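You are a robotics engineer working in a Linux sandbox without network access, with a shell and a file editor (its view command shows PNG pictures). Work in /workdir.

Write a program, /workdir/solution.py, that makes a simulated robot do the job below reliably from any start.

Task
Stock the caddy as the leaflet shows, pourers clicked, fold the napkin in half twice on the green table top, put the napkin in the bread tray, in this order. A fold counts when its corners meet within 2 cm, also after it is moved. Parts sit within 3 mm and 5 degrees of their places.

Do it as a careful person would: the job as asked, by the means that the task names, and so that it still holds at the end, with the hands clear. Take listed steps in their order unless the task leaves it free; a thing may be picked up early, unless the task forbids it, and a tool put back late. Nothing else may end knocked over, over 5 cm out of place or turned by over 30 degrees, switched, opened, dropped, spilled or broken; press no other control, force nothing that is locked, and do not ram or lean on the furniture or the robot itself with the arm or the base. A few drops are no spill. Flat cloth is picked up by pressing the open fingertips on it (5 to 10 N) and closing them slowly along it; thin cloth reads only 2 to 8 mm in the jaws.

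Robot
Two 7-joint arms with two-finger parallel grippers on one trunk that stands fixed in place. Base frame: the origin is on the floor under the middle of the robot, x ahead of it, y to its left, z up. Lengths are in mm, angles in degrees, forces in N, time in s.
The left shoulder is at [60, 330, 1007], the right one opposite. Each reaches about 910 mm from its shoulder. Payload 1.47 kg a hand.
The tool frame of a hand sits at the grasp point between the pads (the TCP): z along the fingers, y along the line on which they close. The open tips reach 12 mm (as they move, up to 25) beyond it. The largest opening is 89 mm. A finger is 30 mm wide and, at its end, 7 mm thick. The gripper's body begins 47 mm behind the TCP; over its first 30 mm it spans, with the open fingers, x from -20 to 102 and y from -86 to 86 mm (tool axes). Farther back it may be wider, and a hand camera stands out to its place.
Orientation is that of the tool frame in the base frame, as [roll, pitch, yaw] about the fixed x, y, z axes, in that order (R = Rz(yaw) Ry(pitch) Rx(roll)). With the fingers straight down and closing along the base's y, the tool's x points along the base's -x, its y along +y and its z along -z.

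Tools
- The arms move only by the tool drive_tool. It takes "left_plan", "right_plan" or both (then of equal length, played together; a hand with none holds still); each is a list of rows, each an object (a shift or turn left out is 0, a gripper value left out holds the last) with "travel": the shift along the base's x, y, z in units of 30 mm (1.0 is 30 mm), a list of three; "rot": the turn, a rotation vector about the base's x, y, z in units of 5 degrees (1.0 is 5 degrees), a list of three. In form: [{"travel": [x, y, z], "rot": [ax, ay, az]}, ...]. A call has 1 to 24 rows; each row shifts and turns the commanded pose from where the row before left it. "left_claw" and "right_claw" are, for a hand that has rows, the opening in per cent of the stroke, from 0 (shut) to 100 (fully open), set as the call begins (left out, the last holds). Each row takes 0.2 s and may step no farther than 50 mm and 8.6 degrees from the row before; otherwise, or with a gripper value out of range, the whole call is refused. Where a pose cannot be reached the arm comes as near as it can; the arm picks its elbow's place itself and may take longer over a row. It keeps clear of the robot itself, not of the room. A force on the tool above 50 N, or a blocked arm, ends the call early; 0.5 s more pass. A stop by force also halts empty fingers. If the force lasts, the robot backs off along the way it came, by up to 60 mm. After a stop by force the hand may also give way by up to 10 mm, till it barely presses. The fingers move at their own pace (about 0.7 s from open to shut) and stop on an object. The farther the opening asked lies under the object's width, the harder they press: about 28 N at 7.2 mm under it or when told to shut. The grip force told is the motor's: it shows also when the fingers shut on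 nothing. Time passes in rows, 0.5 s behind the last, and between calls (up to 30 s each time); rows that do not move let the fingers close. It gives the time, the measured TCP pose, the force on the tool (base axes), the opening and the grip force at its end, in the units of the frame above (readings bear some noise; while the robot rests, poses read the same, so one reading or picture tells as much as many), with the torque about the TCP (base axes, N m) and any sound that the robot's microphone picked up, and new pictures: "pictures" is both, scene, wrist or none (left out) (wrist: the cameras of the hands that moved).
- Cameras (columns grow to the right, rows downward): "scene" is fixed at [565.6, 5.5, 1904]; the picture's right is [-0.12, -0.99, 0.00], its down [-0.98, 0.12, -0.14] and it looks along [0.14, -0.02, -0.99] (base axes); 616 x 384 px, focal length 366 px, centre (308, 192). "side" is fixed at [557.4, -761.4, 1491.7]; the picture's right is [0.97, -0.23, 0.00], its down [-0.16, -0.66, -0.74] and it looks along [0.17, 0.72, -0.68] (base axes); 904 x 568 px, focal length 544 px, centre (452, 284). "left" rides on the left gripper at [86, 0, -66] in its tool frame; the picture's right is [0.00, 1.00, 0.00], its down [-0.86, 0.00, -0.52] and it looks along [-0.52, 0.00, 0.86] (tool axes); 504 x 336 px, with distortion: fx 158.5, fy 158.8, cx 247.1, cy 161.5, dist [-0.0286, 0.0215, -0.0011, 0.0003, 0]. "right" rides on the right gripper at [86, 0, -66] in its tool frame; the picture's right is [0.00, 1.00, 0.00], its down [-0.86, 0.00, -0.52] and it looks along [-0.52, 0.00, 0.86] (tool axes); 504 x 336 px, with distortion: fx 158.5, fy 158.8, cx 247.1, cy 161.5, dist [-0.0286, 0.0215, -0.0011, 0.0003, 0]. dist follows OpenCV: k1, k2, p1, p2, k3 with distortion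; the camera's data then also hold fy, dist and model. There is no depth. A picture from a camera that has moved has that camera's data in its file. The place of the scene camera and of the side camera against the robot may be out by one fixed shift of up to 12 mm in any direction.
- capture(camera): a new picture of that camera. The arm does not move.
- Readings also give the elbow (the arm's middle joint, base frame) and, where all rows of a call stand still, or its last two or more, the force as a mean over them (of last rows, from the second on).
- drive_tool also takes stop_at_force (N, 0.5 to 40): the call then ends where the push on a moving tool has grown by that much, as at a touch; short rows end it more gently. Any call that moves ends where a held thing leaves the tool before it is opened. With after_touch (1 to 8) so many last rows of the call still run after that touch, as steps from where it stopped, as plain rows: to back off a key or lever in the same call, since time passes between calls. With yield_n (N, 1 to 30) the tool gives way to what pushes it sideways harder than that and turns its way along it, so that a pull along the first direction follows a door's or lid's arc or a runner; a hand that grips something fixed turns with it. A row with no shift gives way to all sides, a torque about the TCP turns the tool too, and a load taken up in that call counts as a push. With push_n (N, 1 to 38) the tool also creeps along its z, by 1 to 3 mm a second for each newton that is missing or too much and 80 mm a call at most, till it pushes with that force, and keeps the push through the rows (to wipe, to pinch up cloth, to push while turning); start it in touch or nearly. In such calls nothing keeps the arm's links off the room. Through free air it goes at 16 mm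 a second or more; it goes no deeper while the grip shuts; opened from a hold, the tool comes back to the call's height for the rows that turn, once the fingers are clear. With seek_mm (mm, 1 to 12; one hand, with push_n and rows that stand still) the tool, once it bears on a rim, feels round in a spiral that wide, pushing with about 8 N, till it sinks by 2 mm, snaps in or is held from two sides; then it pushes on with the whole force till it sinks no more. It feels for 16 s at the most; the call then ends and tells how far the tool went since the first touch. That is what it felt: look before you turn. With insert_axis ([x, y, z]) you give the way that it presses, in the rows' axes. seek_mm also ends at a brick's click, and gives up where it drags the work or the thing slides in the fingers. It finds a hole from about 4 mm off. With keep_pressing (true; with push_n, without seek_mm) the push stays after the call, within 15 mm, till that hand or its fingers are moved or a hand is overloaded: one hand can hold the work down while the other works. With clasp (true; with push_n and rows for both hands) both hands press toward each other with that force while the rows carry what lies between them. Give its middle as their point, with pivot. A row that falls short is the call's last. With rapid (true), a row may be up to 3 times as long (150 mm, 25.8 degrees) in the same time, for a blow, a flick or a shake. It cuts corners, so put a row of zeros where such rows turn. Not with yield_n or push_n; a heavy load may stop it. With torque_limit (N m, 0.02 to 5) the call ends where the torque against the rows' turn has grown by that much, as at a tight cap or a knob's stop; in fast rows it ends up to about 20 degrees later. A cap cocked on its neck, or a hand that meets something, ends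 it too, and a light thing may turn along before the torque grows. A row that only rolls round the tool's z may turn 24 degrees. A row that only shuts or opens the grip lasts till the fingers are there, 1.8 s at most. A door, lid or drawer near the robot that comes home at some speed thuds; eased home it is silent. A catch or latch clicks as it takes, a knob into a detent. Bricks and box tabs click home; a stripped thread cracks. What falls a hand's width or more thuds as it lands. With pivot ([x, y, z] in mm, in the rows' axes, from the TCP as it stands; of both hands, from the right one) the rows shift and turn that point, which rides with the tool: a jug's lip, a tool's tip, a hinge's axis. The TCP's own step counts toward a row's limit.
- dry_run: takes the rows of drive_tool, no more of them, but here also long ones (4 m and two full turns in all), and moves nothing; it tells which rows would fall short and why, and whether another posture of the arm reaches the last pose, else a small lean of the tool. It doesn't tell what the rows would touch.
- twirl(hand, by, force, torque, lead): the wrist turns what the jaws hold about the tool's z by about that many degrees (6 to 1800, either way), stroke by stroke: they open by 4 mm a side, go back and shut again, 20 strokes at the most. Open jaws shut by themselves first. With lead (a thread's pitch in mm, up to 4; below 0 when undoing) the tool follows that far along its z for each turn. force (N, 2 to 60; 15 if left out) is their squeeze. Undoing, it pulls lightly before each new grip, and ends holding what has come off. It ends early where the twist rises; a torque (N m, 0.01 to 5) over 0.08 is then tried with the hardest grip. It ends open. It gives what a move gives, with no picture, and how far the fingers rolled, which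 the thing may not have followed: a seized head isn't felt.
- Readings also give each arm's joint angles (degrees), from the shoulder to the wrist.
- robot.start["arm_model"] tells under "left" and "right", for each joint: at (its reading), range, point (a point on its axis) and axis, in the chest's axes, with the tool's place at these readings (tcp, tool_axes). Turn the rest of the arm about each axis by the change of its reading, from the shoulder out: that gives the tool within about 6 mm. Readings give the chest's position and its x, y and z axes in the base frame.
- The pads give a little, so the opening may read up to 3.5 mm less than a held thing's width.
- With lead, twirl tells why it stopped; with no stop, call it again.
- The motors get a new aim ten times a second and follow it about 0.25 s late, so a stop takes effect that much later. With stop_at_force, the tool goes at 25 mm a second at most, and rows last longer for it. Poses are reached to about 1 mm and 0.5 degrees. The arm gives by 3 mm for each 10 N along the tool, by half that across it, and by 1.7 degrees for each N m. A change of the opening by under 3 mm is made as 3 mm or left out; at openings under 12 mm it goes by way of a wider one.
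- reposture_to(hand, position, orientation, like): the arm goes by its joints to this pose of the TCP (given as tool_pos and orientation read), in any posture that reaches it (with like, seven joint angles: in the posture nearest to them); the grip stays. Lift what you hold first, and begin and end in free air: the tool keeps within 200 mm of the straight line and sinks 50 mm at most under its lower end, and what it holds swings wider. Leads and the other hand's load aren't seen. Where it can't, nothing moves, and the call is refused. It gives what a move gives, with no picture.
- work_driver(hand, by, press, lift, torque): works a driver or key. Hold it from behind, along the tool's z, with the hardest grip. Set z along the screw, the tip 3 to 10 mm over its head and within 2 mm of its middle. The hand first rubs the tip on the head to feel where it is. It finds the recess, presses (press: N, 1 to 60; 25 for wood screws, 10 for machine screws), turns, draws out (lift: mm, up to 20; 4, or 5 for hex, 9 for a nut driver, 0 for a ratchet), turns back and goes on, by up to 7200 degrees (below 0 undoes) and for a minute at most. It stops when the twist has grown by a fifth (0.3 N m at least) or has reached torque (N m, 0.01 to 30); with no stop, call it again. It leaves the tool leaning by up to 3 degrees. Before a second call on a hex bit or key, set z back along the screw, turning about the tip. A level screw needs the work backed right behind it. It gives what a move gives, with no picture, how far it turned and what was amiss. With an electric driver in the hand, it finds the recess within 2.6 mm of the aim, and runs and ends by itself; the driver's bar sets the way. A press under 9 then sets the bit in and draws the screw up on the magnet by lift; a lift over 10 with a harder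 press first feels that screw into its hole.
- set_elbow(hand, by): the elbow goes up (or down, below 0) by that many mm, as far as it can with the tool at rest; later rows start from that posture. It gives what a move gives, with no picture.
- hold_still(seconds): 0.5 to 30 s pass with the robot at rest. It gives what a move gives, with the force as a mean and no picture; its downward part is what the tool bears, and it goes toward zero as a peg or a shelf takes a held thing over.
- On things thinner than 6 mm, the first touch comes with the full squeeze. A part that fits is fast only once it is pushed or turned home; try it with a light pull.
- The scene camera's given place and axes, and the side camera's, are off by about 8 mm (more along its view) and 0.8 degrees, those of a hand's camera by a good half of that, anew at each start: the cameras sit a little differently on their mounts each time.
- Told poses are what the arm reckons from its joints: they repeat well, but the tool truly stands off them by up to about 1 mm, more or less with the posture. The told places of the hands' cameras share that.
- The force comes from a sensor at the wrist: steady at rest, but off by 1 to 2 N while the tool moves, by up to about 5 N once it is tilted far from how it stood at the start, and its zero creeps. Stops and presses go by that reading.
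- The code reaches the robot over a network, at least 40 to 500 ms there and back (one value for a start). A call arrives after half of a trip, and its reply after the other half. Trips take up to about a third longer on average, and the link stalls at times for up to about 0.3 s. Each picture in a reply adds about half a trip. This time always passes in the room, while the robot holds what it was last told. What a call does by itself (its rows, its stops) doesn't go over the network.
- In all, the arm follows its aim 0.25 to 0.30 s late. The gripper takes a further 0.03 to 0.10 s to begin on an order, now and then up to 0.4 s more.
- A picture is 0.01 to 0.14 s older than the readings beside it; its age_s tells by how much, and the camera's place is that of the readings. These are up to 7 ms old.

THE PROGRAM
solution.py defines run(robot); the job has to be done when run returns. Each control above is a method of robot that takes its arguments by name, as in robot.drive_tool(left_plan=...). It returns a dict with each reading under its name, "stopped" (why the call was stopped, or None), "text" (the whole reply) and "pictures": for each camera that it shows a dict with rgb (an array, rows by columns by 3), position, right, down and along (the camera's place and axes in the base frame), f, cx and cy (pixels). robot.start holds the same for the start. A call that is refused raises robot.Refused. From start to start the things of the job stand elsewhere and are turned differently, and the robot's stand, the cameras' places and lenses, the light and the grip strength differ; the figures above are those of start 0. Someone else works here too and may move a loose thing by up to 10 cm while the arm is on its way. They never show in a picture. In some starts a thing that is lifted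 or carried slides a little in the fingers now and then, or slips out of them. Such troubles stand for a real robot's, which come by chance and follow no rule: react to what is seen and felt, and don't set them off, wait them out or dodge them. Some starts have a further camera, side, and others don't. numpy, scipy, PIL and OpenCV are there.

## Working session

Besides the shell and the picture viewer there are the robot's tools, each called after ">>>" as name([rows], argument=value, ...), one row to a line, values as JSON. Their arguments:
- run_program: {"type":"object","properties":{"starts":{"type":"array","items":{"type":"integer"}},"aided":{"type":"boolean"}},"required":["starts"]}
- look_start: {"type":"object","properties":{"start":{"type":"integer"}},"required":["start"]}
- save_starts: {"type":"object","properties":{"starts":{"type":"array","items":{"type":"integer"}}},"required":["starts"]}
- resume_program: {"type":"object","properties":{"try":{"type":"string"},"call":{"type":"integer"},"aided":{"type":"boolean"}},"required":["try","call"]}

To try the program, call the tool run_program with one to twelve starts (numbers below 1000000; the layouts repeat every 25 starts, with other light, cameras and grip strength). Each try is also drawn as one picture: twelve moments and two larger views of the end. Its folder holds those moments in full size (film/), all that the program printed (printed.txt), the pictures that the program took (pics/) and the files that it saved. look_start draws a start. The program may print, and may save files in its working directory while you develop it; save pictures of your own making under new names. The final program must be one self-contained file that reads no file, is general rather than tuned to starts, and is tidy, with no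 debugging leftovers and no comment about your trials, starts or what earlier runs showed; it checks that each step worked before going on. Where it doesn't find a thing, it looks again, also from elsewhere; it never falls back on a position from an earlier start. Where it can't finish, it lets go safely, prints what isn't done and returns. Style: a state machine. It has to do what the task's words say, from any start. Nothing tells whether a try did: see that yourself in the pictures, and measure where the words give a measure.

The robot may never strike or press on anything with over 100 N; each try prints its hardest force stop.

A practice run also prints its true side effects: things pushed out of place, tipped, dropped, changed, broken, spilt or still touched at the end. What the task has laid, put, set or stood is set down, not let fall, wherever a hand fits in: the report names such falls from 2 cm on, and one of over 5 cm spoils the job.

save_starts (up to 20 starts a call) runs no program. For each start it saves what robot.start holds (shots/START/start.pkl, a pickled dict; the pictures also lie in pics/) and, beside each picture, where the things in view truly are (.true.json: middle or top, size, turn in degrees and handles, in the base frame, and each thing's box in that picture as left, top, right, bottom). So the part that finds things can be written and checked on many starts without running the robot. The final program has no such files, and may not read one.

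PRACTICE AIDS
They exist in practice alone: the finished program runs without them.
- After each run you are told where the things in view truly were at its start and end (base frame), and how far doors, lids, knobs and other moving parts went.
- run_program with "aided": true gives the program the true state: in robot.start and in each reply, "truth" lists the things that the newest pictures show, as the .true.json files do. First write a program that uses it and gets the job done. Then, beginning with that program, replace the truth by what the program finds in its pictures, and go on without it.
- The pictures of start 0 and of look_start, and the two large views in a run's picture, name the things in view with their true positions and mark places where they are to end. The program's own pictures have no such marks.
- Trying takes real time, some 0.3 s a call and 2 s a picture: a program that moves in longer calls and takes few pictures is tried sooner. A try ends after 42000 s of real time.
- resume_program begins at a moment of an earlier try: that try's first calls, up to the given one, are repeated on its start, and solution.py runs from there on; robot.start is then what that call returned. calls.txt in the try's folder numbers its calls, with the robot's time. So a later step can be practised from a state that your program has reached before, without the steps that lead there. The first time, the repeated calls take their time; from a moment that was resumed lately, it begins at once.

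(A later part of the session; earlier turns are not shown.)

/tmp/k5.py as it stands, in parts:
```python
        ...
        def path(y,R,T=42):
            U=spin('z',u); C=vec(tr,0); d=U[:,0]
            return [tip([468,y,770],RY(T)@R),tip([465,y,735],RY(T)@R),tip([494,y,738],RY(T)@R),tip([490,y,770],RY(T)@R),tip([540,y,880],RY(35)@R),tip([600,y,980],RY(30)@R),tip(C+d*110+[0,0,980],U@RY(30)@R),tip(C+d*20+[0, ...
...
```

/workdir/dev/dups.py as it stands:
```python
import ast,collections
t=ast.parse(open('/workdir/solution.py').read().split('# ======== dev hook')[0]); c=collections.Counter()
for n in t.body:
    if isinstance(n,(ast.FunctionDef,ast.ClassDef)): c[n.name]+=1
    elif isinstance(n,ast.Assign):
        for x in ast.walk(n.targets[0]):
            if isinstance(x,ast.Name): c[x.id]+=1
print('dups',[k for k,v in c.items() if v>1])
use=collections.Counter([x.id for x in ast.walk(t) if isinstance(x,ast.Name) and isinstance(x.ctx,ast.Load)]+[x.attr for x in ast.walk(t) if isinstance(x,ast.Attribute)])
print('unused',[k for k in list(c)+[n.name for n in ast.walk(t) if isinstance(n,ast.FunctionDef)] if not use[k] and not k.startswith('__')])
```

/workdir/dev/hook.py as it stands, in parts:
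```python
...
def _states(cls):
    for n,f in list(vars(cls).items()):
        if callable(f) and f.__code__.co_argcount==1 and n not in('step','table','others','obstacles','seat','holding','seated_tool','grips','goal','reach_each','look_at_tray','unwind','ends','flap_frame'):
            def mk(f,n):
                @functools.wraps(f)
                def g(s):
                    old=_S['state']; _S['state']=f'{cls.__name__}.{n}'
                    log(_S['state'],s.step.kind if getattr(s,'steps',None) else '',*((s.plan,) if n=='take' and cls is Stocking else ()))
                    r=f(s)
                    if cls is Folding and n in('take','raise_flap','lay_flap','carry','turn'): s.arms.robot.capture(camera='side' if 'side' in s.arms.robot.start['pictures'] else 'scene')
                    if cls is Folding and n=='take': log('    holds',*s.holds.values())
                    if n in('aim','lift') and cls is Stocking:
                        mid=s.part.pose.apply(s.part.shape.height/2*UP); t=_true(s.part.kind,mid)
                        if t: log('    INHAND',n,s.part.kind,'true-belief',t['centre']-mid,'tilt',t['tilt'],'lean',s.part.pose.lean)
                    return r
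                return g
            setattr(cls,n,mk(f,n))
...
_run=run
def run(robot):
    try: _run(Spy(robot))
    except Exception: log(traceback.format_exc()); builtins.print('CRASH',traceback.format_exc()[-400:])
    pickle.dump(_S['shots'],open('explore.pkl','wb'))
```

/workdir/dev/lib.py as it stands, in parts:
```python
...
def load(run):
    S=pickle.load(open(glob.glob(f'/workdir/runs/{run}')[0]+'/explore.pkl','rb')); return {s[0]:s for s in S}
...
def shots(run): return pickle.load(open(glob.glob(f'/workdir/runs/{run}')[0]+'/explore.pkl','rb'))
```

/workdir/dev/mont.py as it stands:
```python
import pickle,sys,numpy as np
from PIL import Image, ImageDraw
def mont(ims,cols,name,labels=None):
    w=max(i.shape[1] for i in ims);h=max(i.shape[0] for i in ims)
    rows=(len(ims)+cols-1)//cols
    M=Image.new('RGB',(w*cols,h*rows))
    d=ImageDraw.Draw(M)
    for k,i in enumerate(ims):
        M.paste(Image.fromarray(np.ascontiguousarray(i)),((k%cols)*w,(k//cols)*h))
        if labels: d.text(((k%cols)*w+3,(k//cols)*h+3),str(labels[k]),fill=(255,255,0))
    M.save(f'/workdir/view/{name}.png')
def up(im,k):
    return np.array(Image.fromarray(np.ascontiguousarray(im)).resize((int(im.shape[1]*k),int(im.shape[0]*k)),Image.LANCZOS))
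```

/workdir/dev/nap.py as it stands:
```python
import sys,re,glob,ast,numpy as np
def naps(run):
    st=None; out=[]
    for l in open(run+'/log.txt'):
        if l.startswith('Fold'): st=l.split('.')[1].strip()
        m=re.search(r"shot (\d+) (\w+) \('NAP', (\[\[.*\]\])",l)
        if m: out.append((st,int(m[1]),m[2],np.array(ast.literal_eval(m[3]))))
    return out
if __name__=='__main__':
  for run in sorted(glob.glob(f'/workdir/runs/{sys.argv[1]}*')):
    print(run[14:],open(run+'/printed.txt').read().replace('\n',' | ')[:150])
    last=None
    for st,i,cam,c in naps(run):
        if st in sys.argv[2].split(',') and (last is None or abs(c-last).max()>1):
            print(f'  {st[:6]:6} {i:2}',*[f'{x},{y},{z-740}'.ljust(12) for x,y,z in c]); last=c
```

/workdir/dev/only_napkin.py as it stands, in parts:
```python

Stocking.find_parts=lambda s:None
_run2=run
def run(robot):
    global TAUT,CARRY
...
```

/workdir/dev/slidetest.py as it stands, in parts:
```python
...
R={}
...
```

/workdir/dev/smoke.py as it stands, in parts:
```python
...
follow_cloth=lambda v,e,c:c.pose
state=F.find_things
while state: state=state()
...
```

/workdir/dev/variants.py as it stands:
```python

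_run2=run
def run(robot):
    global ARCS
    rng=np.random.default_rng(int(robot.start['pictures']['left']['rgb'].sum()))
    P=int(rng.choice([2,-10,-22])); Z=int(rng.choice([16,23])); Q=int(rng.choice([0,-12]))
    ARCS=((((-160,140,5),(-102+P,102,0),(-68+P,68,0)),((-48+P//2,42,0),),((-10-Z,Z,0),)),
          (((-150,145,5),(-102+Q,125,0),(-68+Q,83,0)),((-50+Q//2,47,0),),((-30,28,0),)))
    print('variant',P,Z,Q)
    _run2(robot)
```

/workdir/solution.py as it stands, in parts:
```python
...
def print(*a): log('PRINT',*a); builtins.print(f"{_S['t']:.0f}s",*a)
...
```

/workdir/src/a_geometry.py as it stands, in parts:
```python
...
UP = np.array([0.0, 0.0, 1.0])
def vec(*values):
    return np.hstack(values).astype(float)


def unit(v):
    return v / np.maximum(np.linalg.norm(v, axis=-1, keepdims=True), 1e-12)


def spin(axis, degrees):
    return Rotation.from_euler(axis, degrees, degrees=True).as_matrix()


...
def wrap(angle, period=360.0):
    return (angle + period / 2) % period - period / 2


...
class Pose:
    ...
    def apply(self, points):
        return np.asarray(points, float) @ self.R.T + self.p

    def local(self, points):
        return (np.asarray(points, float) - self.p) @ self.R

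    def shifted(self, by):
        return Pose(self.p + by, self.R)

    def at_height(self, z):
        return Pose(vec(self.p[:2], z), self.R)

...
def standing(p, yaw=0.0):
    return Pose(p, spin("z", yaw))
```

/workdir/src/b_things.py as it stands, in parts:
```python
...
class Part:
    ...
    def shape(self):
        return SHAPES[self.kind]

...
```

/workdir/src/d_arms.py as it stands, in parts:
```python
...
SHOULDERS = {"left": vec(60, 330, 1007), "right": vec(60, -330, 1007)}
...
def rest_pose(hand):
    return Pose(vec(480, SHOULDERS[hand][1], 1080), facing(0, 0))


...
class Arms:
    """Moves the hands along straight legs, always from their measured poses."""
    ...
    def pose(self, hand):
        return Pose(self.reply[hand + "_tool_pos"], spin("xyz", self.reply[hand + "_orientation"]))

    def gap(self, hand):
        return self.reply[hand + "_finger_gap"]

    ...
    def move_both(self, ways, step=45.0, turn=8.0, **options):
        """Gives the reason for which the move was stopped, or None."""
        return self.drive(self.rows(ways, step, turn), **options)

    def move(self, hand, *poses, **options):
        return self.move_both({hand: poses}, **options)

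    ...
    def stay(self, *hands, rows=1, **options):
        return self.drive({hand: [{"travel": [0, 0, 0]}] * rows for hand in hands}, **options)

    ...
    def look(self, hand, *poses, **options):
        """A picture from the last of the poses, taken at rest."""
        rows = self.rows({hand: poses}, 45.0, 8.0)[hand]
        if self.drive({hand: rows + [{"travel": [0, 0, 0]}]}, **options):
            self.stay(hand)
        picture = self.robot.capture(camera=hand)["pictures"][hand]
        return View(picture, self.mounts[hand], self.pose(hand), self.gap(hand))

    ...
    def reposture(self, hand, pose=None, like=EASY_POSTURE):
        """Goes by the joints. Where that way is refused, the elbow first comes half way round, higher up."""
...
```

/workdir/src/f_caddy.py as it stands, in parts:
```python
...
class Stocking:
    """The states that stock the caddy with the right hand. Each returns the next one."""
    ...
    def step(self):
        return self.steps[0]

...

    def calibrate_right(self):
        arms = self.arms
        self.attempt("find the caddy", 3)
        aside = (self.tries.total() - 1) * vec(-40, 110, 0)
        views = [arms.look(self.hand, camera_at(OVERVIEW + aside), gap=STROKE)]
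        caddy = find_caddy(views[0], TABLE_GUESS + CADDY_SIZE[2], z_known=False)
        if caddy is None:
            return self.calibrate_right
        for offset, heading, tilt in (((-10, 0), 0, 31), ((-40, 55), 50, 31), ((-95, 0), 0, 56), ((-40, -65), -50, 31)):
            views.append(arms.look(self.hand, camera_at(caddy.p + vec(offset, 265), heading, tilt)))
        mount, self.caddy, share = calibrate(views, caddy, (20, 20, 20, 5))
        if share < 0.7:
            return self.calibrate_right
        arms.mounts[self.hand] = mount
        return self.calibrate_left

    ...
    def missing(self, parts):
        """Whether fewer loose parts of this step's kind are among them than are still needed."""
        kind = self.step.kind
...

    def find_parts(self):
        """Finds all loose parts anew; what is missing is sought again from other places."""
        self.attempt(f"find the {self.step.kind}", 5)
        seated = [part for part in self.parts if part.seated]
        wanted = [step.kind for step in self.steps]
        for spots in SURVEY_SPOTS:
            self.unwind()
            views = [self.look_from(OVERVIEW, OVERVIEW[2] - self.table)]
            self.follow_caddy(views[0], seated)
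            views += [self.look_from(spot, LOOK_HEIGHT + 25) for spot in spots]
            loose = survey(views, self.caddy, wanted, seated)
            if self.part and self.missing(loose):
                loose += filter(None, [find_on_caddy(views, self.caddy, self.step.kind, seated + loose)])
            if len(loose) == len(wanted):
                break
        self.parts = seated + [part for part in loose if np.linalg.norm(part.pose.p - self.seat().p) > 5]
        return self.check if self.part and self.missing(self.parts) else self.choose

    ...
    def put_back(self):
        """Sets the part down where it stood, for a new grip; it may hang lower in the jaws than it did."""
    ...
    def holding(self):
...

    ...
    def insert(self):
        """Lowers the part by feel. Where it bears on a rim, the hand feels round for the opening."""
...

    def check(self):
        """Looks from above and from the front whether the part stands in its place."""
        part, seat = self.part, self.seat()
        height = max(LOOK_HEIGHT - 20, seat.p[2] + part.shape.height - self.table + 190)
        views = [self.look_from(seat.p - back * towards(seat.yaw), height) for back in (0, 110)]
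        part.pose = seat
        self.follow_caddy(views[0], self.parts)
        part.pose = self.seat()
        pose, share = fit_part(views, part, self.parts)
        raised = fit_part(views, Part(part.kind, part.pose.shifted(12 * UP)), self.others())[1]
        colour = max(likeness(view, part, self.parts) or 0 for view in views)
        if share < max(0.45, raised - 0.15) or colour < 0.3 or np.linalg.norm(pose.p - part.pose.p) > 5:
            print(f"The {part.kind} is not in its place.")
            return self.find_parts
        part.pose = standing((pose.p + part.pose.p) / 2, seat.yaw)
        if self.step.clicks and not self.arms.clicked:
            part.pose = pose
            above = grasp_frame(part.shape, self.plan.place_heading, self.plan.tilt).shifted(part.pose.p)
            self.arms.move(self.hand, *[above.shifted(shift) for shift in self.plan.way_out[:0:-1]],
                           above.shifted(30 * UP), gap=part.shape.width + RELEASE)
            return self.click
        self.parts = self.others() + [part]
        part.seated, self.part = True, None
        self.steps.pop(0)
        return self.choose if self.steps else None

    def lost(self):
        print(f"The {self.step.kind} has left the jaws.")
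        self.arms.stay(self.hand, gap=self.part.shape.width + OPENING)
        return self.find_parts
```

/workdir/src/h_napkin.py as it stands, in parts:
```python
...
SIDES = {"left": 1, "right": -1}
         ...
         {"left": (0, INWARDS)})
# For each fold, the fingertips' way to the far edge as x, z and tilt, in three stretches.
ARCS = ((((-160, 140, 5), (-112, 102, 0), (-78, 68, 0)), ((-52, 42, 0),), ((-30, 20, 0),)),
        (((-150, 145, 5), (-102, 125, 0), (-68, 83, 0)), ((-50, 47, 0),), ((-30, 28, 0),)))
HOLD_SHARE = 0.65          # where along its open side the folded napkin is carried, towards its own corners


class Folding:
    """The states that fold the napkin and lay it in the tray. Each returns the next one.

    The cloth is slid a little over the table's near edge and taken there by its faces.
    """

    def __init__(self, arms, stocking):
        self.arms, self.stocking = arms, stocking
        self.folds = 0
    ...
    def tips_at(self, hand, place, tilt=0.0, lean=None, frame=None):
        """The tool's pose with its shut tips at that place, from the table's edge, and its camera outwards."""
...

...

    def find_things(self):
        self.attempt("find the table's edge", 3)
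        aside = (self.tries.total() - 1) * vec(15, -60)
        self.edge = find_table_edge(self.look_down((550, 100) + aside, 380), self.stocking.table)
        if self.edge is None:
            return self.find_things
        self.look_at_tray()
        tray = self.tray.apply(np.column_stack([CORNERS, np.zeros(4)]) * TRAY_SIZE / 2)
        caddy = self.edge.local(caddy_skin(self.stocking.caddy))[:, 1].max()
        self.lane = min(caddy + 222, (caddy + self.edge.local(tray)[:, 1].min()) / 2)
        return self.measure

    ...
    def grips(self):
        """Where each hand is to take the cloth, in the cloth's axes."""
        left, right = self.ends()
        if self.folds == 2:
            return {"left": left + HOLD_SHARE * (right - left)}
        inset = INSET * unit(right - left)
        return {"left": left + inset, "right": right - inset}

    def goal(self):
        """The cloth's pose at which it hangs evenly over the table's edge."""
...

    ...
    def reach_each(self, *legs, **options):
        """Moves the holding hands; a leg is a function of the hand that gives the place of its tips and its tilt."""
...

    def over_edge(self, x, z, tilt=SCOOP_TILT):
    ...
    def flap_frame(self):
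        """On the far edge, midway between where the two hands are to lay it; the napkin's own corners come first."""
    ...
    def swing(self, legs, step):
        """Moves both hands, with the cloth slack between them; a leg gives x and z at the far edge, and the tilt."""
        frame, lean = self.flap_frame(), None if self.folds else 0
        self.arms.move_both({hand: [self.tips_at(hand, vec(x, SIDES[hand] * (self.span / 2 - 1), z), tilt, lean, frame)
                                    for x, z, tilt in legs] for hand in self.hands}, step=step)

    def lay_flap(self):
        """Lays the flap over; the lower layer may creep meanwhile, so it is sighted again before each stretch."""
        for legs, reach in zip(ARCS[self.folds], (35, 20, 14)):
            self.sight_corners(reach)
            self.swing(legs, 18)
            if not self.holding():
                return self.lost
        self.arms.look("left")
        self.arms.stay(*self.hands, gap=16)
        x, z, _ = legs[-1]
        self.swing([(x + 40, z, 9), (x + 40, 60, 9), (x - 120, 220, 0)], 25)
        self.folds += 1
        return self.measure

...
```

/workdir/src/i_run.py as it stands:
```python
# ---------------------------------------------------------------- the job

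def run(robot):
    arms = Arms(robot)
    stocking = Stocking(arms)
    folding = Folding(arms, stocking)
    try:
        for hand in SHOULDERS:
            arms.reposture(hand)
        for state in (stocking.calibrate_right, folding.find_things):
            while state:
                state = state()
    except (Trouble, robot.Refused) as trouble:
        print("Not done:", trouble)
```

View /workdir/view/a.png

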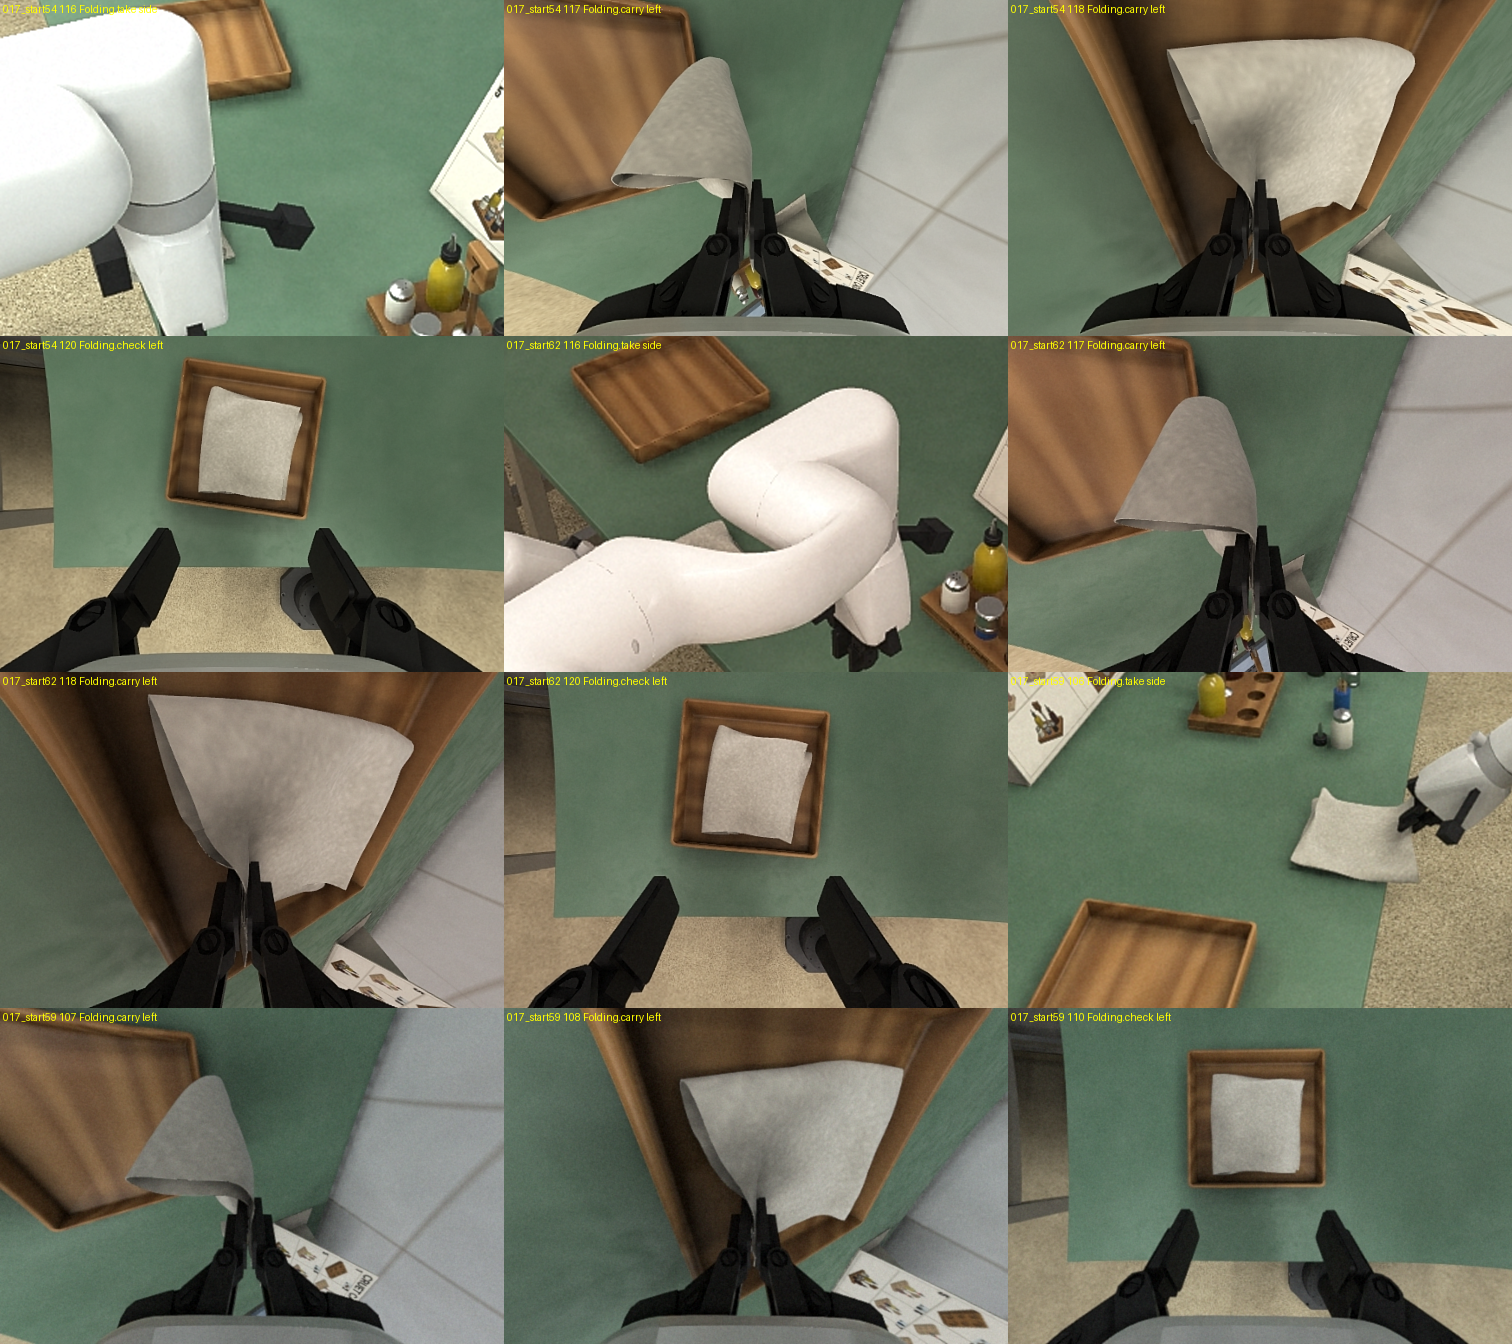

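```bash
cd /workdir; python3 dev/rel.py 016 | grep -v "f1 \|f2 "; grep -n "CARRY\|OVERHANGS =" runs/016_start25/solution.py | cut -c1-220; grep -h "NAP" runs/017_start59/log.txt | tail -9 | cut -c1-150; python3 - <<'E'
import pickle
S=pickle.load(open('/workdir/runs/017_start59/explore.pkl','rb'))
print([t for t in S[-1][2]['truth'] if t['name']=='napkin'])
E
```

```text
25 ((1, 3), 0.65) 
   carry: taken 34 z [14 32 36  5] x [457 466 470 470] then [34, 34, 19]
26 ((3, 2), 0.35) 
   carry: taken 162 z [42  2 31 37] x [469 545 480 467] then [157, 165, 169]
27 ((1, 3), 0.65) 
   carry: taken 24 z [30 35 37 17] x [471 474 475 480] then [39, 29, 14]
30 ((1, 3), 0.65) 
   carry: taken 24 z [31 35 37 16] x [470 473 474 479] then [21, 27, 14]
31 ((1, 3), 0.65) 
   carry: taken 32 z [ 9 25 40  8] x [464 467 471 472] then [35, 32, 15]
33 ((3, 2), 0.35) 
   carry: taken 167 z [43  2 37 -6] x [465 537 478 466] then [168, 171, 183]
35 ((3, 2), 0.35) 
   carry: taken 178 z [27  1 31  2] x [476 542 467 459] then [174, 179, 183]
38 ((3, 2), 0.35) 
   carry: taken 17 z [28 31 33 28] x [467 476 479 468] then [26, 16, 19]
39 ((1, 3), 0.65) 
   carry: taken 38 z [ 9 33 36  3] x [462 467 468 476] then [66, 37, 21]
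42 ((3, 2), 0.35) 
   carry: taken 24 z [29 31 32 32] x [468 472 477 473] then [24, 24, 22]
48 ((3, 2), 0.35) 
   carry: taken 181 z [36  2 36 29] x [474 554 468 462] then [182, 186, 187]
70 ((1, 3), 0.65) 
   carry: taken 22 z [24 24 30 12] x [468 475 477 480] then [45, 23, 15]
1285:OVERHANGS = (18.0, 22.0, 27.0)
1292:CARRY = ((3, 2), 0.5)
1383:        return self.cloth.corners[list(CARRY[0]) if self.folds == 2 else [0, 1]]
1389:            return {"left": left + CARRY[1] * (right - left)}
1672:    global CARRY
1674:    CARRY=[((3,2),.35),((1,3),.65)][rng.integers(2)]
1675:    print('variant',CARRY)
  #358 shot 102 left ('NAP', [[480, 12, 741], [485, 19, 742], [474, 19, 741], [478, 12, 730]], 0.27, 766.0)
  #364 shot 103 side ('NAP', [[477, 13, 739], [482, 20, 741], [471, 20, 740], [474, 13, 730]], 0.28, 765.0)
  #368 shot 104 left ('NAP', [[477, 13, 739], [482, 20, 741], [471, 20, 740], [474, 13, 730]], 0.28, 765.0)
  #371 shot 105 left ('NAP', [[477, 13, 739], [482, 20, 741], [471, 20, 740], [474, 13, 730]], 0.28, 765.0)
  #376 shot 106 side ('NAP', [[471, 14, 767], [478, 21, 771], [476, 22, 786], [481, 40, 727]], 0.26, 786.0)
  #380 shot 107 left ('NAP', [[841, 360, 957], [856, 364, 962], [858, 366, 978], [845, 387, 921]], 0.11, 978.0)
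  #383 shot 108 left ('NAP', [[685, 358, 772], [692, 364, 773], [695, 367, 789], [678, 382, 747]], 0.25, 789.0)
  #386 shot 109 side ('NAP', [[673, 358, 747], [680, 363, 748], [668, 364, 748], [670, 363, 747]], 0.27, 774.0)
  #390 shot 110 left ('NAP', [[673, 358, 747], [680, 363, 748], [668, 364, 748], [670, 363, 747]], 0.27, 774.0)
[{'name': 'napkin', 'centre': [756.0, 436.0, 751.0], 'corners': [[846.0, 516.0, 756.0], [664.0, 511.0, 747.0], [673.0, 358.0, 747.0], [839.0, 354.0, 750.0]], 'top_z': 774.0, 'own_corners': [[673.0, 358.0, 747.0], [680.0, 363.0, 748.0], [668.0, 364.0, 748.0], [670.0, 363.0, 747.0]], 'lies_open': 0.27}]
```

```bash
cd /workdir; cat > /tmp/a.py <<'E'
import sys,re; sys.path.insert(0,'/workdir/dev')
from lib import *
for s in (50,51,52,53,54,57,58,59,60,62):
    S=shots(f'017_start{s}')
    tr=[t for t in S[-1][2]['truth'] if t['name']=='bread tray'][0]; fr=standing(tr['top'],wrap(tr['yaw']+15,90)-15)
    for i in (-4,-3,-1):
        t=[t for t in S[i][2]['truth'] if t['name']=='napkin'][0]; l=S[i][3]; tool=Pose(l['left_tool_pos'],spin('xyz',l['left_orientation'])); tip=tool.apply((0,0,24.5))
        f=lambda p:np.round(fr.local(p)).astype(int).tolist()
        print(s,*(('tip',f(tip)) if i<-1 else ()),'centre',f(t['centre']),*(('own',f(t['own_corners'])) if i>-4 else ()),f(t['corners']) if i!=-3 else '')
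E
python3 /tmp/a.py
```

```text
50 tip [104, -21, 205] centre [110, -7, 143] [[144, 65, 64], [29, 4, 182], [88, -78, 206], [148, -80, 76]]
50 tip [-64, -19, 13] centre [-5, -2, 8] own [[-84, -78, 29], [-69, -69, 31], [-73, -71, 39], [-92, -64, 2]] 
50 centre [-6, -2, 4] own [[-97, -77, 2], [-84, -69, 3], [-90, -71, 4], [-103, -79, 1]] [[86, 70, 2], [-95, 85, 2], [-103, -79, 1], [67, -91, 2]]
51 tip [103, -17, 203] centre [106, 1, 140] [[85, 78, 129], [76, -62, 194], [132, -69, 68], [138, 77, 64]]
51 tip [-64, -17, 13] centre [-4, 3, 7] own [[-78, -77, 25], [-73, -73, 18], [-77, -62, 36], [-93, -55, 1]] 
51 centre [-5, 4, 4] own [[-90, -76, 2], [-79, -72, 3], [-91, -63, 3], [-98, -73, 1]] [[-96, 89, 2], [-98, -73, 1], [74, -81, 1], [86, 81, 5]]
52 tip [102, -17, 202] centre [106, -5, 138] [[140, 62, 55], [33, 28, 186], [91, -87, 58], [127, -83, 70]]
52 tip [-64, -14, 13] centre [-3, -1, 6] own [[-74, -77, 24], [-64, -70, 31], [-78, -66, 36], [-92, -69, 20]] 
52 centre [-4, 0, 3] own [[-86, -77, 2], [-84, -70, 3], [-95, -65, 2], [-99, -77, 1]] [[92, 75, 5], [-91, 89, 2], [-99, -77, 1], [72, -87, 1]]
53 tip [107, -22, 209] centre [113, -11, 140] [[143, 57, 56], [89, 65, 118], [83, -78, 213], [145, -85, 83]]
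53 tip [-64, -22, 14] centre [-5, -3, 7] own [[-87, -79, 16], [-71, -66, 30], [-78, -65, 41], [-67, -64, 1]] 
53 centre [-6, -3, 5] own [[-92, -83, 1], [-86, -68, 3], [-97, -66, 3], [-96, -80, 1]] [[86, 69, 6], [-94, 83, 15], [-96, -80, 1], [72, -94, 5]]
54 tip [105, -18, 204] centre [109, -7, 138] [[35, 14, 188], [79, -77, 76], [133, -81, 71], [150, 62, 59]]
54 tip [-62, -18, 14] centre [-6, -4, 8] own [[-85, -79, 21], [-72, -73, 26], [-76, -72, 38], [-67, -45, 0]] 
54 centre [-7, -4, 6] own [[-90, -80, 14], [-81, -74, 13], [-91, -73, 18], [-74, -57, 1]] [[-96, 67, 12], [-90, -80, 14], [69, -90, 2], [85, 72, 6]]
57 tip [105, -20, 207] centre [111, -7, 145] [[37, 18, 189], [96, -97, 92], [146, -79, 83], [152, 64, 64]]
57 tip [-63, -21, 15] centre [-11, -6, 9] own [[-81, -76, 42], [-71, -61, 37], [-63, -54, 46], [-75, -53, 5]] 
57 centre [-12, -6, 7] own [[-101, -78, 16], [-90, -64, 14], [-94, -63, 18], [-81, -58, 1]] [[-96, 53, 18], [-101, -78, 16], [58, -103, 2], [77, 68, 19]]
58 tip [105, -17, 204] centre [110, -2, 135] [[34, -15, 183], [85, -74, 206], [160, 28, 80], [125, 70, 49]]
58 tip [-63, -15, 12] centre [-2, 5, 7] own [[-73, -75, 11], [-71, -71, 14], [-84, -59, 28], [-90, -44, 1]] 
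58 centre [-3, 5, 4] own [[-85, -73, 1], [-75, -72, 2], [-92, -65, 1], [-97, -64, 1]] [[-96, 93, 2], [-97, -64, 1], [74, -78, 23], [90, 85, 8]]
59 tip [100, -18, 202] centre [106, -6, 135] [[28, 22, 179], [80, -77, 211], [124, -86, 70], [135, 71, 49]]
59 tip [-63, -18, 13] centre [-4, -1, 7] own [[-76, -79, 26], [-69, -73, 27], [-66, -70, 43], [-83, -55, 1]] 
59 centre [-5, -1, 5] own [[-88, -79, 1], [-81, -74, 2], [-93, -73, 2], [-91, -74, 1]] [[85, 79, 10], [-97, 74, 1], [-88, -79, 1], [78, -83, 4]]
60 tip [102, -20, 201] centre [107, -8, 137] [[73, 54, 125], [85, -83, 212], [130, -83, 71], [145, 59, 56]]
60 tip [-60, -19, 14] centre [-3, -3, 8] own [[-80, -80, 23], [-67, -76, 28], [-73, -70, 42], [-83, -49, 1]] 
60 centre [-4, -4, 5] own [[-88, -82, 2], [-80, -77, 3], [-93, -71, 3], [-94, -73, 1]] [[-95, 65, 12], [-88, -82, 2], [77, -87, 3], [85, 77, 9]]
62 tip [104, -19, 204] centre [108, -11, 139] [[77, 54, 123], [86, -91, 81], [142, -89, 77], [145, 54, 56]]
62 tip [-61, -19, 15] centre [-6, -7, 8] own [[-75, -78, 40], [-71, -70, 36], [-64, -69, 45], [-75, -54, 5]] 
62 centre [-7, -7, 7] own [[-99, -77, 15], [-88, -72, 14], [-91, -72, 16], [-76, -59, 1]] [[-94, 73, 13], [-99, -77, 15], [62, -101, 4], [86, 61, 7]]
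```

```bash
cd /workdir; python3 - <<'E'
def sub(f,a,b):
    s=open(f).read(); assert s.count(a)==1,(f,a[:50],s.count(a)); open(f,'w').write(s.replace(a,b))
def between(f,a,b,new):
    s=open(f).read(); i=s.index(a); j=s.index(b,i) if b else len(s); open(f,'w').write(s[:i]+new+s[j:])
F='src/h_napkin.py'
between(F,'# For each fold, the fingertips','class Folding','''# For each fold, the fingertips' way to the far edge as x, z and tilt, in three stretches.
ARCS = ((((-160, 140, 5), (-100, 102, 0), (-66, 68, 0)), ((-45, 42, 0),), ((-25, 18, 0),)),
        (((-150, 145, 5), (-100, 125, 0), (-65, 83, 0)), ((-45, 47, 0),), ((-22, 28, 0),)))
LEADS = ({"left": 0, "right": 8}, {"left": 0, "right": 0})     # how far each hand runs ahead on that way
CARRY_INSET = 56.0         # of the hand that carries the folded napkin, from its own corners
SMOOTHING = 18.0           # the last stroke in the tray, which rolls out a drooping corner


''')
sub(F,'OVERHANGS = (18.0, 22.0, 27.0)','OVERHANGS = (18.0, 22.0, 25.0)')
sub(F,'''            return {"left": left + HOLD_SHARE * (right - left)}''','''            return {"left": right + CARRY_INSET * unit(left - right)}''')
between(F,'        frame, lean = self.flap_frame()','    def lay_flap','''        frame, lean, lead = self.flap_frame(), None if self.folds else 0, LEADS[self.folds]
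        self.arms.move_both({hand: [self.tips_at(hand, vec(x + lead[hand], side * (self.span / 2 - 1), z), tilt, lean, frame)
                                    for x, z, tilt in legs] for hand, side in SIDES.items()}, step=step)

''')
between(F,'    def lost(self)','    def check','''    def lost(self):
        print("The napkin has left the jaws.")
        self.let_go()
        return self.measure

    def let_go(self):
        self.arms.stay(*SIDES, gap=30)

    def carry(self):
        """Lifts the folded napkin by one side, and lays it into the tray, its free side first."""
        arms, grip = self.arms, self.edge.R.T @ self.goal().R @ self.grips()["left"]
        half, aside = -grip[0], grip[1]
        depth = -self.holds["left"][0] - 3
        length = 2 * half - depth + max(abs(aside) - 20, 0) / 2
        frame = standing(self.tray.p, wrap(self.tray.yaw + 15, 90) - 15)
        self.reach_each(self.over_edge(-3, 45), self.over_edge(45, 140, 35), self.over_edge(100, length + 60, 28), step=22)

        def at(x, y, z):
            return self.tips_at("left", vec(x, y, z), 28, frame=frame)

        first, last = vec(half + 16, -20), vec(depth - half + 6, aside)
        arms.move("left", at(*first, length + 55), step=25)
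        arms.look("left")
        if not self.holding():
            return self.lost
        back = last - SMOOTHING * vec(1, 0.4)
        way = [at(*(first + share * (back - first)), height * length)
               for share, height in ((0, 1.04), (0.34, 0.9), (0.66, 0.66), (0.87, 0.34))]
        arms.move("left", *way, at(*back, 12), step=15)
        arms.look("left")
        arms.move("left", at(*last, 12), step=8)
        arms.look("left")
        arms.stay("left", gap=20)
        here = arms.pose("left")
        arms.move("left", here.shifted(-45 * here.R[:, 2]), here.shifted(-45 * here.R[:, 2] + 100 * UP), step=15)
        return self.check

''')
sub(F,'''    def find_things(self):''','''    def undone(self):
        return ["the first fold", "the second fold", "laying the napkin in the tray"][self.folds:]

    def begin(self):''')
sub(F,'''            return self.find_things
''','''            return self.begin
''')
F='src/f_caddy.py'
sub(F,'''    def calibrate_right(self):''','''    def undone(self):
        return [f"the {step.kind} ({step.well})" for step in self.steps]

    def let_go(self):
        if self.first_look and self.part and abs(self.arms.gap(self.hand) - self.part.shape.width) < 4:
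            self.put_back()

    def begin(self):
        for hand in SHOULDERS:
            self.arms.reposture(hand)
        return self.calibrate_right

    def calibrate_right(self):''')
sub(F,'''            if self.part and self.missing(loose):''','''            if self.part and self.missing(loose) and not self.part.shape.plate:''')
open('src/i_run.py','w').write('''# ---------------------------------------------------------------- the job

def park(arms):
    """Takes both hands straight up, clear of everything."""
    for hand in SHOULDERS:
        here = arms.pose(hand)
        if here.p[2] < rest_pose(hand).p[2] - 120:
            arms.move(hand, here.at_height(rest_pose(hand).p[2] - 60))


def run(robot):
    arms = Arms(robot)
    stocking = Stocking(arms)
    jobs = [stocking, Folding(arms, stocking)]
    try:
        while jobs:
            state = jobs[0].begin
            while state:
                state = state()
            jobs.pop(0)
        print("The caddy is stocked, and the napkin lies folded in the bread tray.")
    except (Trouble, robot.Refused) as trouble:
        print(f"Stopped: {trouble}. Not done:", ", ".join(item for job in jobs for item in job.undone()))
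        jobs[0].let_go()
    park(arms)
''')
open('dev/keep_on.py','w').write('''
def run(robot):
    arms = Arms(robot); stocking = Stocking(arms); folding = Folding(arms, stocking)
    for job in (stocking, folding):
        try:
            state = job.begin
            while state: state = state()
            print('done')
        except (Trouble, robot.Refused) as trouble:
            print("Not done:", trouble); job.let_go()
    park(arms)
''')
sub('dev/hook.py',"'unwind','ends'","'unwind','undone','let_go','ends'")
open('dev/variants.py','w').write('''
_run2=run
def run(robot):
    global CARRY_INSET,SMOOTHING
    rng=np.random.default_rng(int(robot.start['pictures']['left']['rgb'].sum()))
    CARRY_INSET,SMOOTHING=[(56,18),(42,18),(42,2),(42,18)][rng.integers(4)]
    print('variant',CARRY_INSET,SMOOTHING)
    _run2(robot)
''')
open('dev/only_napkin.py','w').write('''
Stocking.find_parts=lambda s:None
''')
sub('dev/smoke.py','F.find_things','F.begin')
E
dev/build.sh dev/keep_on.py dev/hook.py dev/only_napkin.py dev/variants.py; python3 dev/dups.py; python3 dev/smoke.py | tail -8; grep -n "gap" runs/017_start56/log.txt | tail -22 | cut -c1-120 | head -12
```

```text
1771 solution.py
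dups ['run']
unused []
Folding.raise_flap l11[516,155,901] r11[515,8,902] 
Folding.lay_flap l1[516,155,901] r1[515,8,902] l12[664,154,844] r12[664,9,846] l1[664,154,844] r1[664,9,846] l3[684,154,808] r3[684,9,810] l1[684,154,808] r1[684,9,810] l2[707,154,789] r2[707,9,791] l1[707,154,789] l1[707,154,789] r1[707,9,791] l13[587,154,981] r13[587,9,983] 
Folding.measure r13[480,-330,1080] l0[520,220,1020] l5[515,80,919] 
Folding.turn l4[650,90,877] l6[650,90,760] l2[650,90,760] l12[551,80,760] l2[551,80,800] 
Folding.follow l4[551,80,960] l0[520,220,1020] l6[495,80,889] l2[495,80,960] l10[620,440,979] 
Folding.take l0[449,55,888] l8[476,55,760] l1[476,55,760] l2[473,55,783] 
Folding.carry l10[584,55,964] l20[847,450,965] l1[847,450,965] l21[694,382,779] l1[694,382,779] l3[708,395,779] l1[708,395,779] l1[708,395,779] l10[688,387,919] 
Folding.check l1[688,387,960] l0[520,220,1020] l7[630,440,939]
659:  #433 617.6 l 2  [555.6, 88.7, 792.0] F [-0.1, 0.0, 0.0] gap 88.8   [19, 29, 8, 109, -6, 43, -60] 0.0
662:  #435 619.7 l 4  [555.3, 88.3, 958.7] F [-0.2, -0.5, 0.2] gap 88.8   [17, 16, 10, 98, -3, 66, -62] 0.0
663:  #436 622.5 l 0  [519.5, 219.5, 1020.3] F [0.5, -0.9, 0.8] gap 88.8   [32, -21, -16, 139, -26, 33, 34] 0.1
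664:  #437 624.4 l 6  [497.0, 88.6, 887.7] F [0.5, -1.0, 0.4] gap 88.8   [30, 1, 0, 139, -50, 19, 75] 0.0
667:  #439 625.9 l 2  [496.5, 89.1, 958.5] F [0.2, -0.8, 0.2] gap 88.8   [32, -8, 0, 137, -35, 28, 60] 0.1
668:  #440 628.7 l 10  [558.8, 467.5, 977.9] F [0.3, -1.0, 0.0] gap 88.8   [40, -14, -56, 136, -6, 23, -14] 0.1
672:  #442 632.6 l 0  [449.9, 71.6, 886.7] F [0.5, -0.9, 0.2] gap 88.8   [137, 34, -89, 152, 28, 1, 119] 0.2
673:  #443 634.9 l 8  [478.2, 71.7, 758.1] F [0.1, -0.7, 0.3] gap 60.1   [93, 42, -45, 145, 23, -21, 128] 0.2
674:  #444 636.3 l 1  [479.6, 71.0, 761.1] F [1.8, -0.7, 5.7] gap 13.6   [94, 42, -46, 145, 24, -21, 128] 27.6
675:  #445 637.4 l 2  [472.5, 72.3, 778.2] F [0.4, -0.6, 0.3] gap 13.6   [97, 38, -49, 148, 24, -19, 126] 27.8
679:  #447 640.9 l 12  [586.0, 71.5, 971.0] F [0.1, -0.8, 0.2] gap 13.6   [99, 23, -74, 117, 16, 32, 109] 27.9
680:  #448 644.4 l 14  [734.5, 378.7, 970.8] F [-0.1, -0.5, 0.8] gap 11.6   [11, 39, -36, 74, 52, 73, 0] 28.2
```

```bash
cd /workdir; for r in runs/01[567]*; do echo -n "${r:5} "; awk '/^Folding/{s=$1;k=0} s=="Folding.take" && / 1  \[/ {for(i=1;i<=NF;i++) if($i=="gap") printf "%s%s ", $3,$(i+1)}' $r/log.txt; echo; done
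```

```text
015_start11 l2.1 r2.3 l2.3 r2.1 l3.6 
015_start12 l2.2 r2.2 l2.2 r1.4 l5.8 
015_start13 l1.5 r1.5 l1.9 r1.9 l3.7 
015_start16 l1.7 r1.7 l2.0 r2.0 l3.6 
015_start18 l1.6 r1.6 l1.9 r1.9 l4.9 
015_start19 l2.0 r12.8 l2.0 r2.0 l4.8 
015_start21 l1.5 r1.5 l2.0 r2.0 l4.1 
015_start22 l1.9 r1.6 l2.6 r12.5 l12.2 
015_start3 l10.3 r1.6 l1.6 r2.1 l3.9 
015_start4 l0.0 r0.0 l45.2 r44.5 l0.0 r0.0 l44.8 r44.5 l0.0 r0.0 l44.8 r45.2 l59.7 r60.0 
015_start61 l1.6 r1.6 l2.1 r2.1 l4.4 
015_start7 l1.5 r1.5 l2.0 r2.0 l4.4 
016_start25 l1.6 r1.6 l1.6 r2.0 l4.0 
016_start26 l1.5 r1.5 l1.9 r1.5 l5.3 
016_start27 l1.7 r1.7 l1.7 r2.0 l3.1 
016_start30 l1.7 r1.7 l1.9 r1.9 l3.6 
016_start31 l1.6 r1.6 l2.1 r2.1 l4.7 
016_start33 l1.7 r1.7 l2.0 r1.7 l4.9 
016_start35 l1.6 r1.6 l2.0 r1.6 l6.0 
016_start38 l1.6 r1.6 l1.9 r1.9 l4.3 
016_start39 l1.6 r1.6 l2.4 r1.9 l4.0 
016_start42 l1.6 r1.6 l1.9 r1.9 l3.5 
016_start48 l1.6 r1.6 l2.0 r1.6 l4.3 
016_start70 l1.6 r1.6 l2.4 r2.0 l3.2 
017_start50 l1.7 r1.7 l1.9 r1.9 l13.9 
017_start51 l1.7 r1.7 l2.0 r2.0 l12.3 
017_start52 l1.5 r1.5 l2.0 r2.0 l14.1 
017_start53 l1.4 r1.4 l2.2 r2.2 l4.7 
017_start54 l1.5 r1.5 l1.9 r1.9 l4.6 
017_start55 
017_start56 l1.5 r1.5 l2.0 r1.5 l13.6 
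017_start57 l1.4 r1.4 l2.2 r2.2 l5.0 
017_start58 l1.8 r1.8 l2.1 r2.1 l14.3 
017_start59 l1.7 r1.7 l2.1 r2.1 l5.7 
017_start60 l1.8 r1.8 l1.8 r2.1 l3.5 
017_start62 l1.6 r1.6 l2.0 r2.0 l4.8 
```

```bash
cd /workdir; for s in 017_start50 017_start52 017_start56 017_start58 017_start60 015_start19 015_start3; do echo == $s; n=$(grep -n "Folding.take" runs/$s/log.txt | tail -1 | cut -d: -f1); [ ${s:0:3} = 015 ] && n=$(grep -n "Folding.take" runs/$s/log.txt | head -1 | cut -d: -f1); grep "edge" runs/$s/log.txt; sed -n "$n,+16p" runs/$s/log.txt | grep "gap" | sed -n 2,9p| cut -c1-100; done
```

```text
== 017_start50
    edge [495.48   0.   739.3 ] -0.07
  #443 544.1 l 8  [477.0, 58.4, 758.7] F [0.8, 1.4, -0.1] gap 59.5   [95, 43, -45, 144, 25, -20, 128
  #444 545.4 l 1  [478.9, 58.2, 761.4] F [1.2, 1.4, 5.2] gap 13.9   [95, 43, -46, 144, 25, -20, 128]
  #445 546.4 l 2  [471.4, 58.4, 779.4] F [1.5, 1.2, 0.1] gap 13.7   [100, 39, -50, 146, 26, -17, 126
  #447 549.4 l 12  [584.6, 57.2, 972.6] F [0.6, 1.2, -0.2] gap 13.7   [98, 24, -73, 115, 16, 34, 110
  #448 553.7 l 18  [855.1, 415.2, 971.8] F [0.7, 1.2, -0.4] gap 13.7   [11, 58, -40, 46, 38, 56, 81]
  #449 554.5 l 1  [855.0, 415.4, 972.6] F [0.8, 0.9, -0.4] gap 13.7   [11, 58, -40, 46, 38, 56, 81] 
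  #451 559.4 l 21  [688.8, 388.1, 780.5] F [0.6, 0.8, 0.7] gap 13.7   [25, 40, -28, 110, 58, 12, 52]
  #452 560.1 l 1  [688.7, 387.9, 780.6] F [0.7, 0.9, 0.4] gap 13.7   [25, 40, -28, 110, 58, 12, 52] 
== 017_start52
    edge [493.59   0.   739.02] -0.28
  #543 868.8 l 8  [475.0, 61.8, 758.6] F [-0.3, -0.4, 0.2] gap 59.6   [94, 42, -45, 145, 25, -21, 12
  #544 870.3 l 1  [476.5, 61.9, 761.9] F [0.7, -0.2, 6.2] gap 14.1   [95, 42, -45, 145, 26, -21, 128
  #545 871.5 l 2  [470.4, 62.3, 778.6] F [-0.2, -0.3, 0.1] gap 13.6   [99, 39, -50, 146, 27, -17, 12
  #547 875.4 l 12  [582.3, 61.6, 970.2] F [-0.5, -0.1, -0.4] gap 13.6   [100, 23, -74, 117, 16, 32, 
  #548 880.2 l 20  [845.8, 477.9, 971.1] F [0.0, -0.8, 0.5] gap 14.1   [7, 62, -46, 40, 35, 60, 99] 
  #549 881.2 l 1  [844.9, 479.4, 970.1] F [-0.3, -0.5, 0.1] gap 14.1   [8, 62, -46, 41, 35, 60, 99] 
  #551 886.8 l 21  [698.6, 400.9, 780.3] F [0.0, -0.1, 0.8] gap 14.1   [36, 48, -40, 107, 47, 15, 86
  #552 887.8 l 1  [698.7, 400.8, 780.4] F [0.0, 0.0, 0.6] gap 14.1   [36, 48, -41, 107, 47, 15, 86] 
== 017_start56
    edge [496.35   0.   738.6 ] -0.1
  #443 634.9 l 8  [478.2, 71.7, 758.1] F [0.1, -0.7, 0.3] gap 60.1   [93, 42, -45, 145, 23, -21, 128
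  #444 636.3 l 1  [479.6, 71.0, 761.1] F [1.8, -0.7, 5.7] gap 13.6   [94, 42, -46, 145, 24, -21, 128
  #445 637.4 l 2  [472.5, 72.3, 778.2] F [0.4, -0.6, 0.3] gap 13.6   [97, 38, -49, 148, 24, -19, 126
  #447 640.9 l 12  [586.0, 71.5, 971.0] F [0.1, -0.8, 0.2] gap 13.6   [99, 23, -74, 117, 16, 32, 109
  #448 644.4 l 14  [734.5, 378.7, 970.8] F [-0.1, -0.5, 0.8] gap 11.6   [11, 39, -36, 74, 52, 73, 0]
  #449 645.4 l 1  [734.1, 380.3, 970.1] F [-0.2, -0.2, 0.5] gap 11.6   [11, 39, -36, 74, 52, 73, 0] 
  #451 650.6 l 21  [643.4, 521.2, 780.2] F [0.1, -0.3, 0.6] gap 11.6   [0, 46, -34, 93, 63, 62, -31]
  #452 651.6 l 1  [643.5, 520.9, 780.4] F [-0.2, -0.3, 0.8] gap 11.6   [0, 46, -34, 93, 63, 62, -31]
== 017_start58
    edge [496.55   0.   738.58] -0.32
  #435 577.7 l 8  [478.0, 72.7, 758.2] F [-0.2, 0.4, 0.3] gap 59.5   [92, 41, -45, 146, 22, -22, 129
  #436 578.9 l 1  [480.1, 72.0, 761.8] F [0.5, 0.4, 6.5] gap 14.3   [93, 41, -45, 146, 22, -22, 129]
  #437 579.9 l 2  [473.3, 74.0, 778.1] F [-0.1, 0.9, 0.3] gap 14.0   [97, 38, -50, 148, 23, -18, 126
  #439 583.1 l 12  [586.2, 71.8, 970.2] F [-0.4, 0.9, -0.4] gap 13.6   [98, 22, -73, 117, 15, 32, 11
  #440 587.3 l 14  [735.5, 375.7, 971.6] F [-0.2, 0.8, 0.1] gap 10.5   [11, 39, -35, 72, 52, 74, -2]
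  #441 588.2 l 1  [735.5, 375.7, 971.4] F [-0.7, 0.6, 0.0] gap 10.5   [11, 39, -35, 72, 52, 74, -2] 
  #443 593.9 l 21  [650.9, 520.6, 779.9] F [-0.7, 0.2, 1.7] gap 10.5   [-1, 48, -34, 90, 62, 64, -32
  #444 594.8 l 1  [651.0, 520.6, 779.9] F [-0.7, 0.5, 1.6] gap 10.5   [-1, 48, -34, 90, 62, 64, -32]
== 017_start60
    edge [496.6    0.   740.66] 0.06
  #439 569.1 l 8  [477.8, 71.9, 760.3] F [-0.1, -0.4, 0.1] gap 59.5   [93, 41, -45, 146, 24, -21, 12
  #440 570.5 l 1  [479.0, 71.4, 764.3] F [0.9, -0.4, 6.4] gap 3.5   [94, 41, -46, 146, 24, -21, 128]
  #441 571.6 l 2  [472.9, 74.1, 779.2] F [0.0, -0.3, 0.0] gap 3.5   [98, 38, -50, 148, 25, -18, 125]
  #443 574.8 l 12  [585.6, 72.3, 969.3] F [-0.4, -0.2, 0.0] gap 3.5   [98, 23, -74, 118, 15, 32, 109
  #444 578.5 l 15  [742.7, 411.3, 968.6] F [0.0, -0.3, 0.0] gap 3.5   [24, 32, -42, 91, 45, 45, 42] 
  #445 579.4 l 1  [742.5, 411.5, 968.7] F [0.1, -0.4, -0.2] gap 3.5   [24, 32, -42, 91, 45, 45, 42] 
  #447 584.4 l 21  [583.8, 446.1, 781.5] F [0.2, -0.4, 0.5] gap 3.5   [18, 26, -29, 126, 82, 20, -4]
  #448 585.2 l 1  [583.7, 446.1, 781.5] F [0.2, -0.4, 0.6] gap 3.5   [18, 26, -29, 126, 82, 20, -4] 
== 015_start19
    edge [493.57   0.   738.58] -0.51
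  #337 412.0 r 0  [447.1, -54.7, 886.3] F [-0.8, 0.1, -0.6] gap 0.0   [137, 37, -87, 150, 30, 4, 121
  #338 414.4 l 8  [474.7, 265.1, 760.7] F [-0.7, -2.1, -1.0] gap 44.8   [18, 12, -12, 149, 145, 29, 
  #338 414.4 r 8  [474.5, -56.7, 758.0] F [-0.8, -0.1, -0.4] gap 45.2   [96, 43, -46, 144, 27, -19, 
  #339 416.1 l 1  [474.9, 265.1, 761.9] F [-1.2, -2.5, 1.7] gap 2.0   [18, 11, -12, 150, 145, 29, -5
  #339 416.1 r 1  [476.1, -56.4, 761.2] F [0.1, 0.1, 4.9] gap 12.8   [96, 43, -46, 144, 27, -19, 128
  #341 419.0 l 11  [515.9, 265.5, 899.1] F [-0.4, -0.7, -0.2] gap 2.0   [6, -3, -4, 137, 29, 38, 68]
  #341 419.0 r 11  [510.8, -54.9, 898.5] F [-0.3, 0.3, -0.1] gap 12.4   [97, 23, -68, 120, 22, 44, 1
  #342 420.0 l 1  [515.8, 265.2, 899.2] F [-0.3, -0.7, -0.3] gap 2.0   [6, -3, -4, 137, 29, 38, 68] 
== 015_start3
    edge [493.9   0.  738.5] -0.43
  #341 464.9 r 0  [447.2, -67.0, 886.1] F [0.8, -0.7, 0.0] gap 0.0   [138, 36, -88, 152, 29, 2, 120]
  #342 467.2 l 8  [474.5, 255.4, 761.0] F [0.9, -0.4, 0.0] gap 45.3   [18, 12, -11, 149, 148, 28, -5
  #342 467.2 r 8  [474.9, -67.2, 758.4] F [0.8, -0.8, -0.2] gap 45.3   [95, 42, -46, 145, 25, -20, 1
  #343 468.5 l 1  [474.3, 255.2, 761.4] F [1.2, -0.6, 0.8] gap 10.3   [18, 12, -11, 149, 148, 28, -5
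  #343 468.5 r 1  [475.6, -66.8, 760.6] F [1.1, -1.1, 3.1] gap 1.6   [95, 42, -46, 145, 25, -20, 128
  #345 471.6 l 11  [516.1, 256.0, 899.5] F [0.0, -0.6, 0.2] gap 11.3   [7, -3, -3, 137, 29, 37, 70] 
  #345 471.6 r 11  [511.8, -66.6, 900.1] F [0.1, 0.1, -0.2] gap 1.6   [98, 21, -70, 121, 21, 42, 108
  #346 472.6 l 1  [515.9, 255.5, 899.7] F [0.1, -0.5, 0.2] gap 11.3   [7, -3, -3, 137, 29, 37, 70] 2
```

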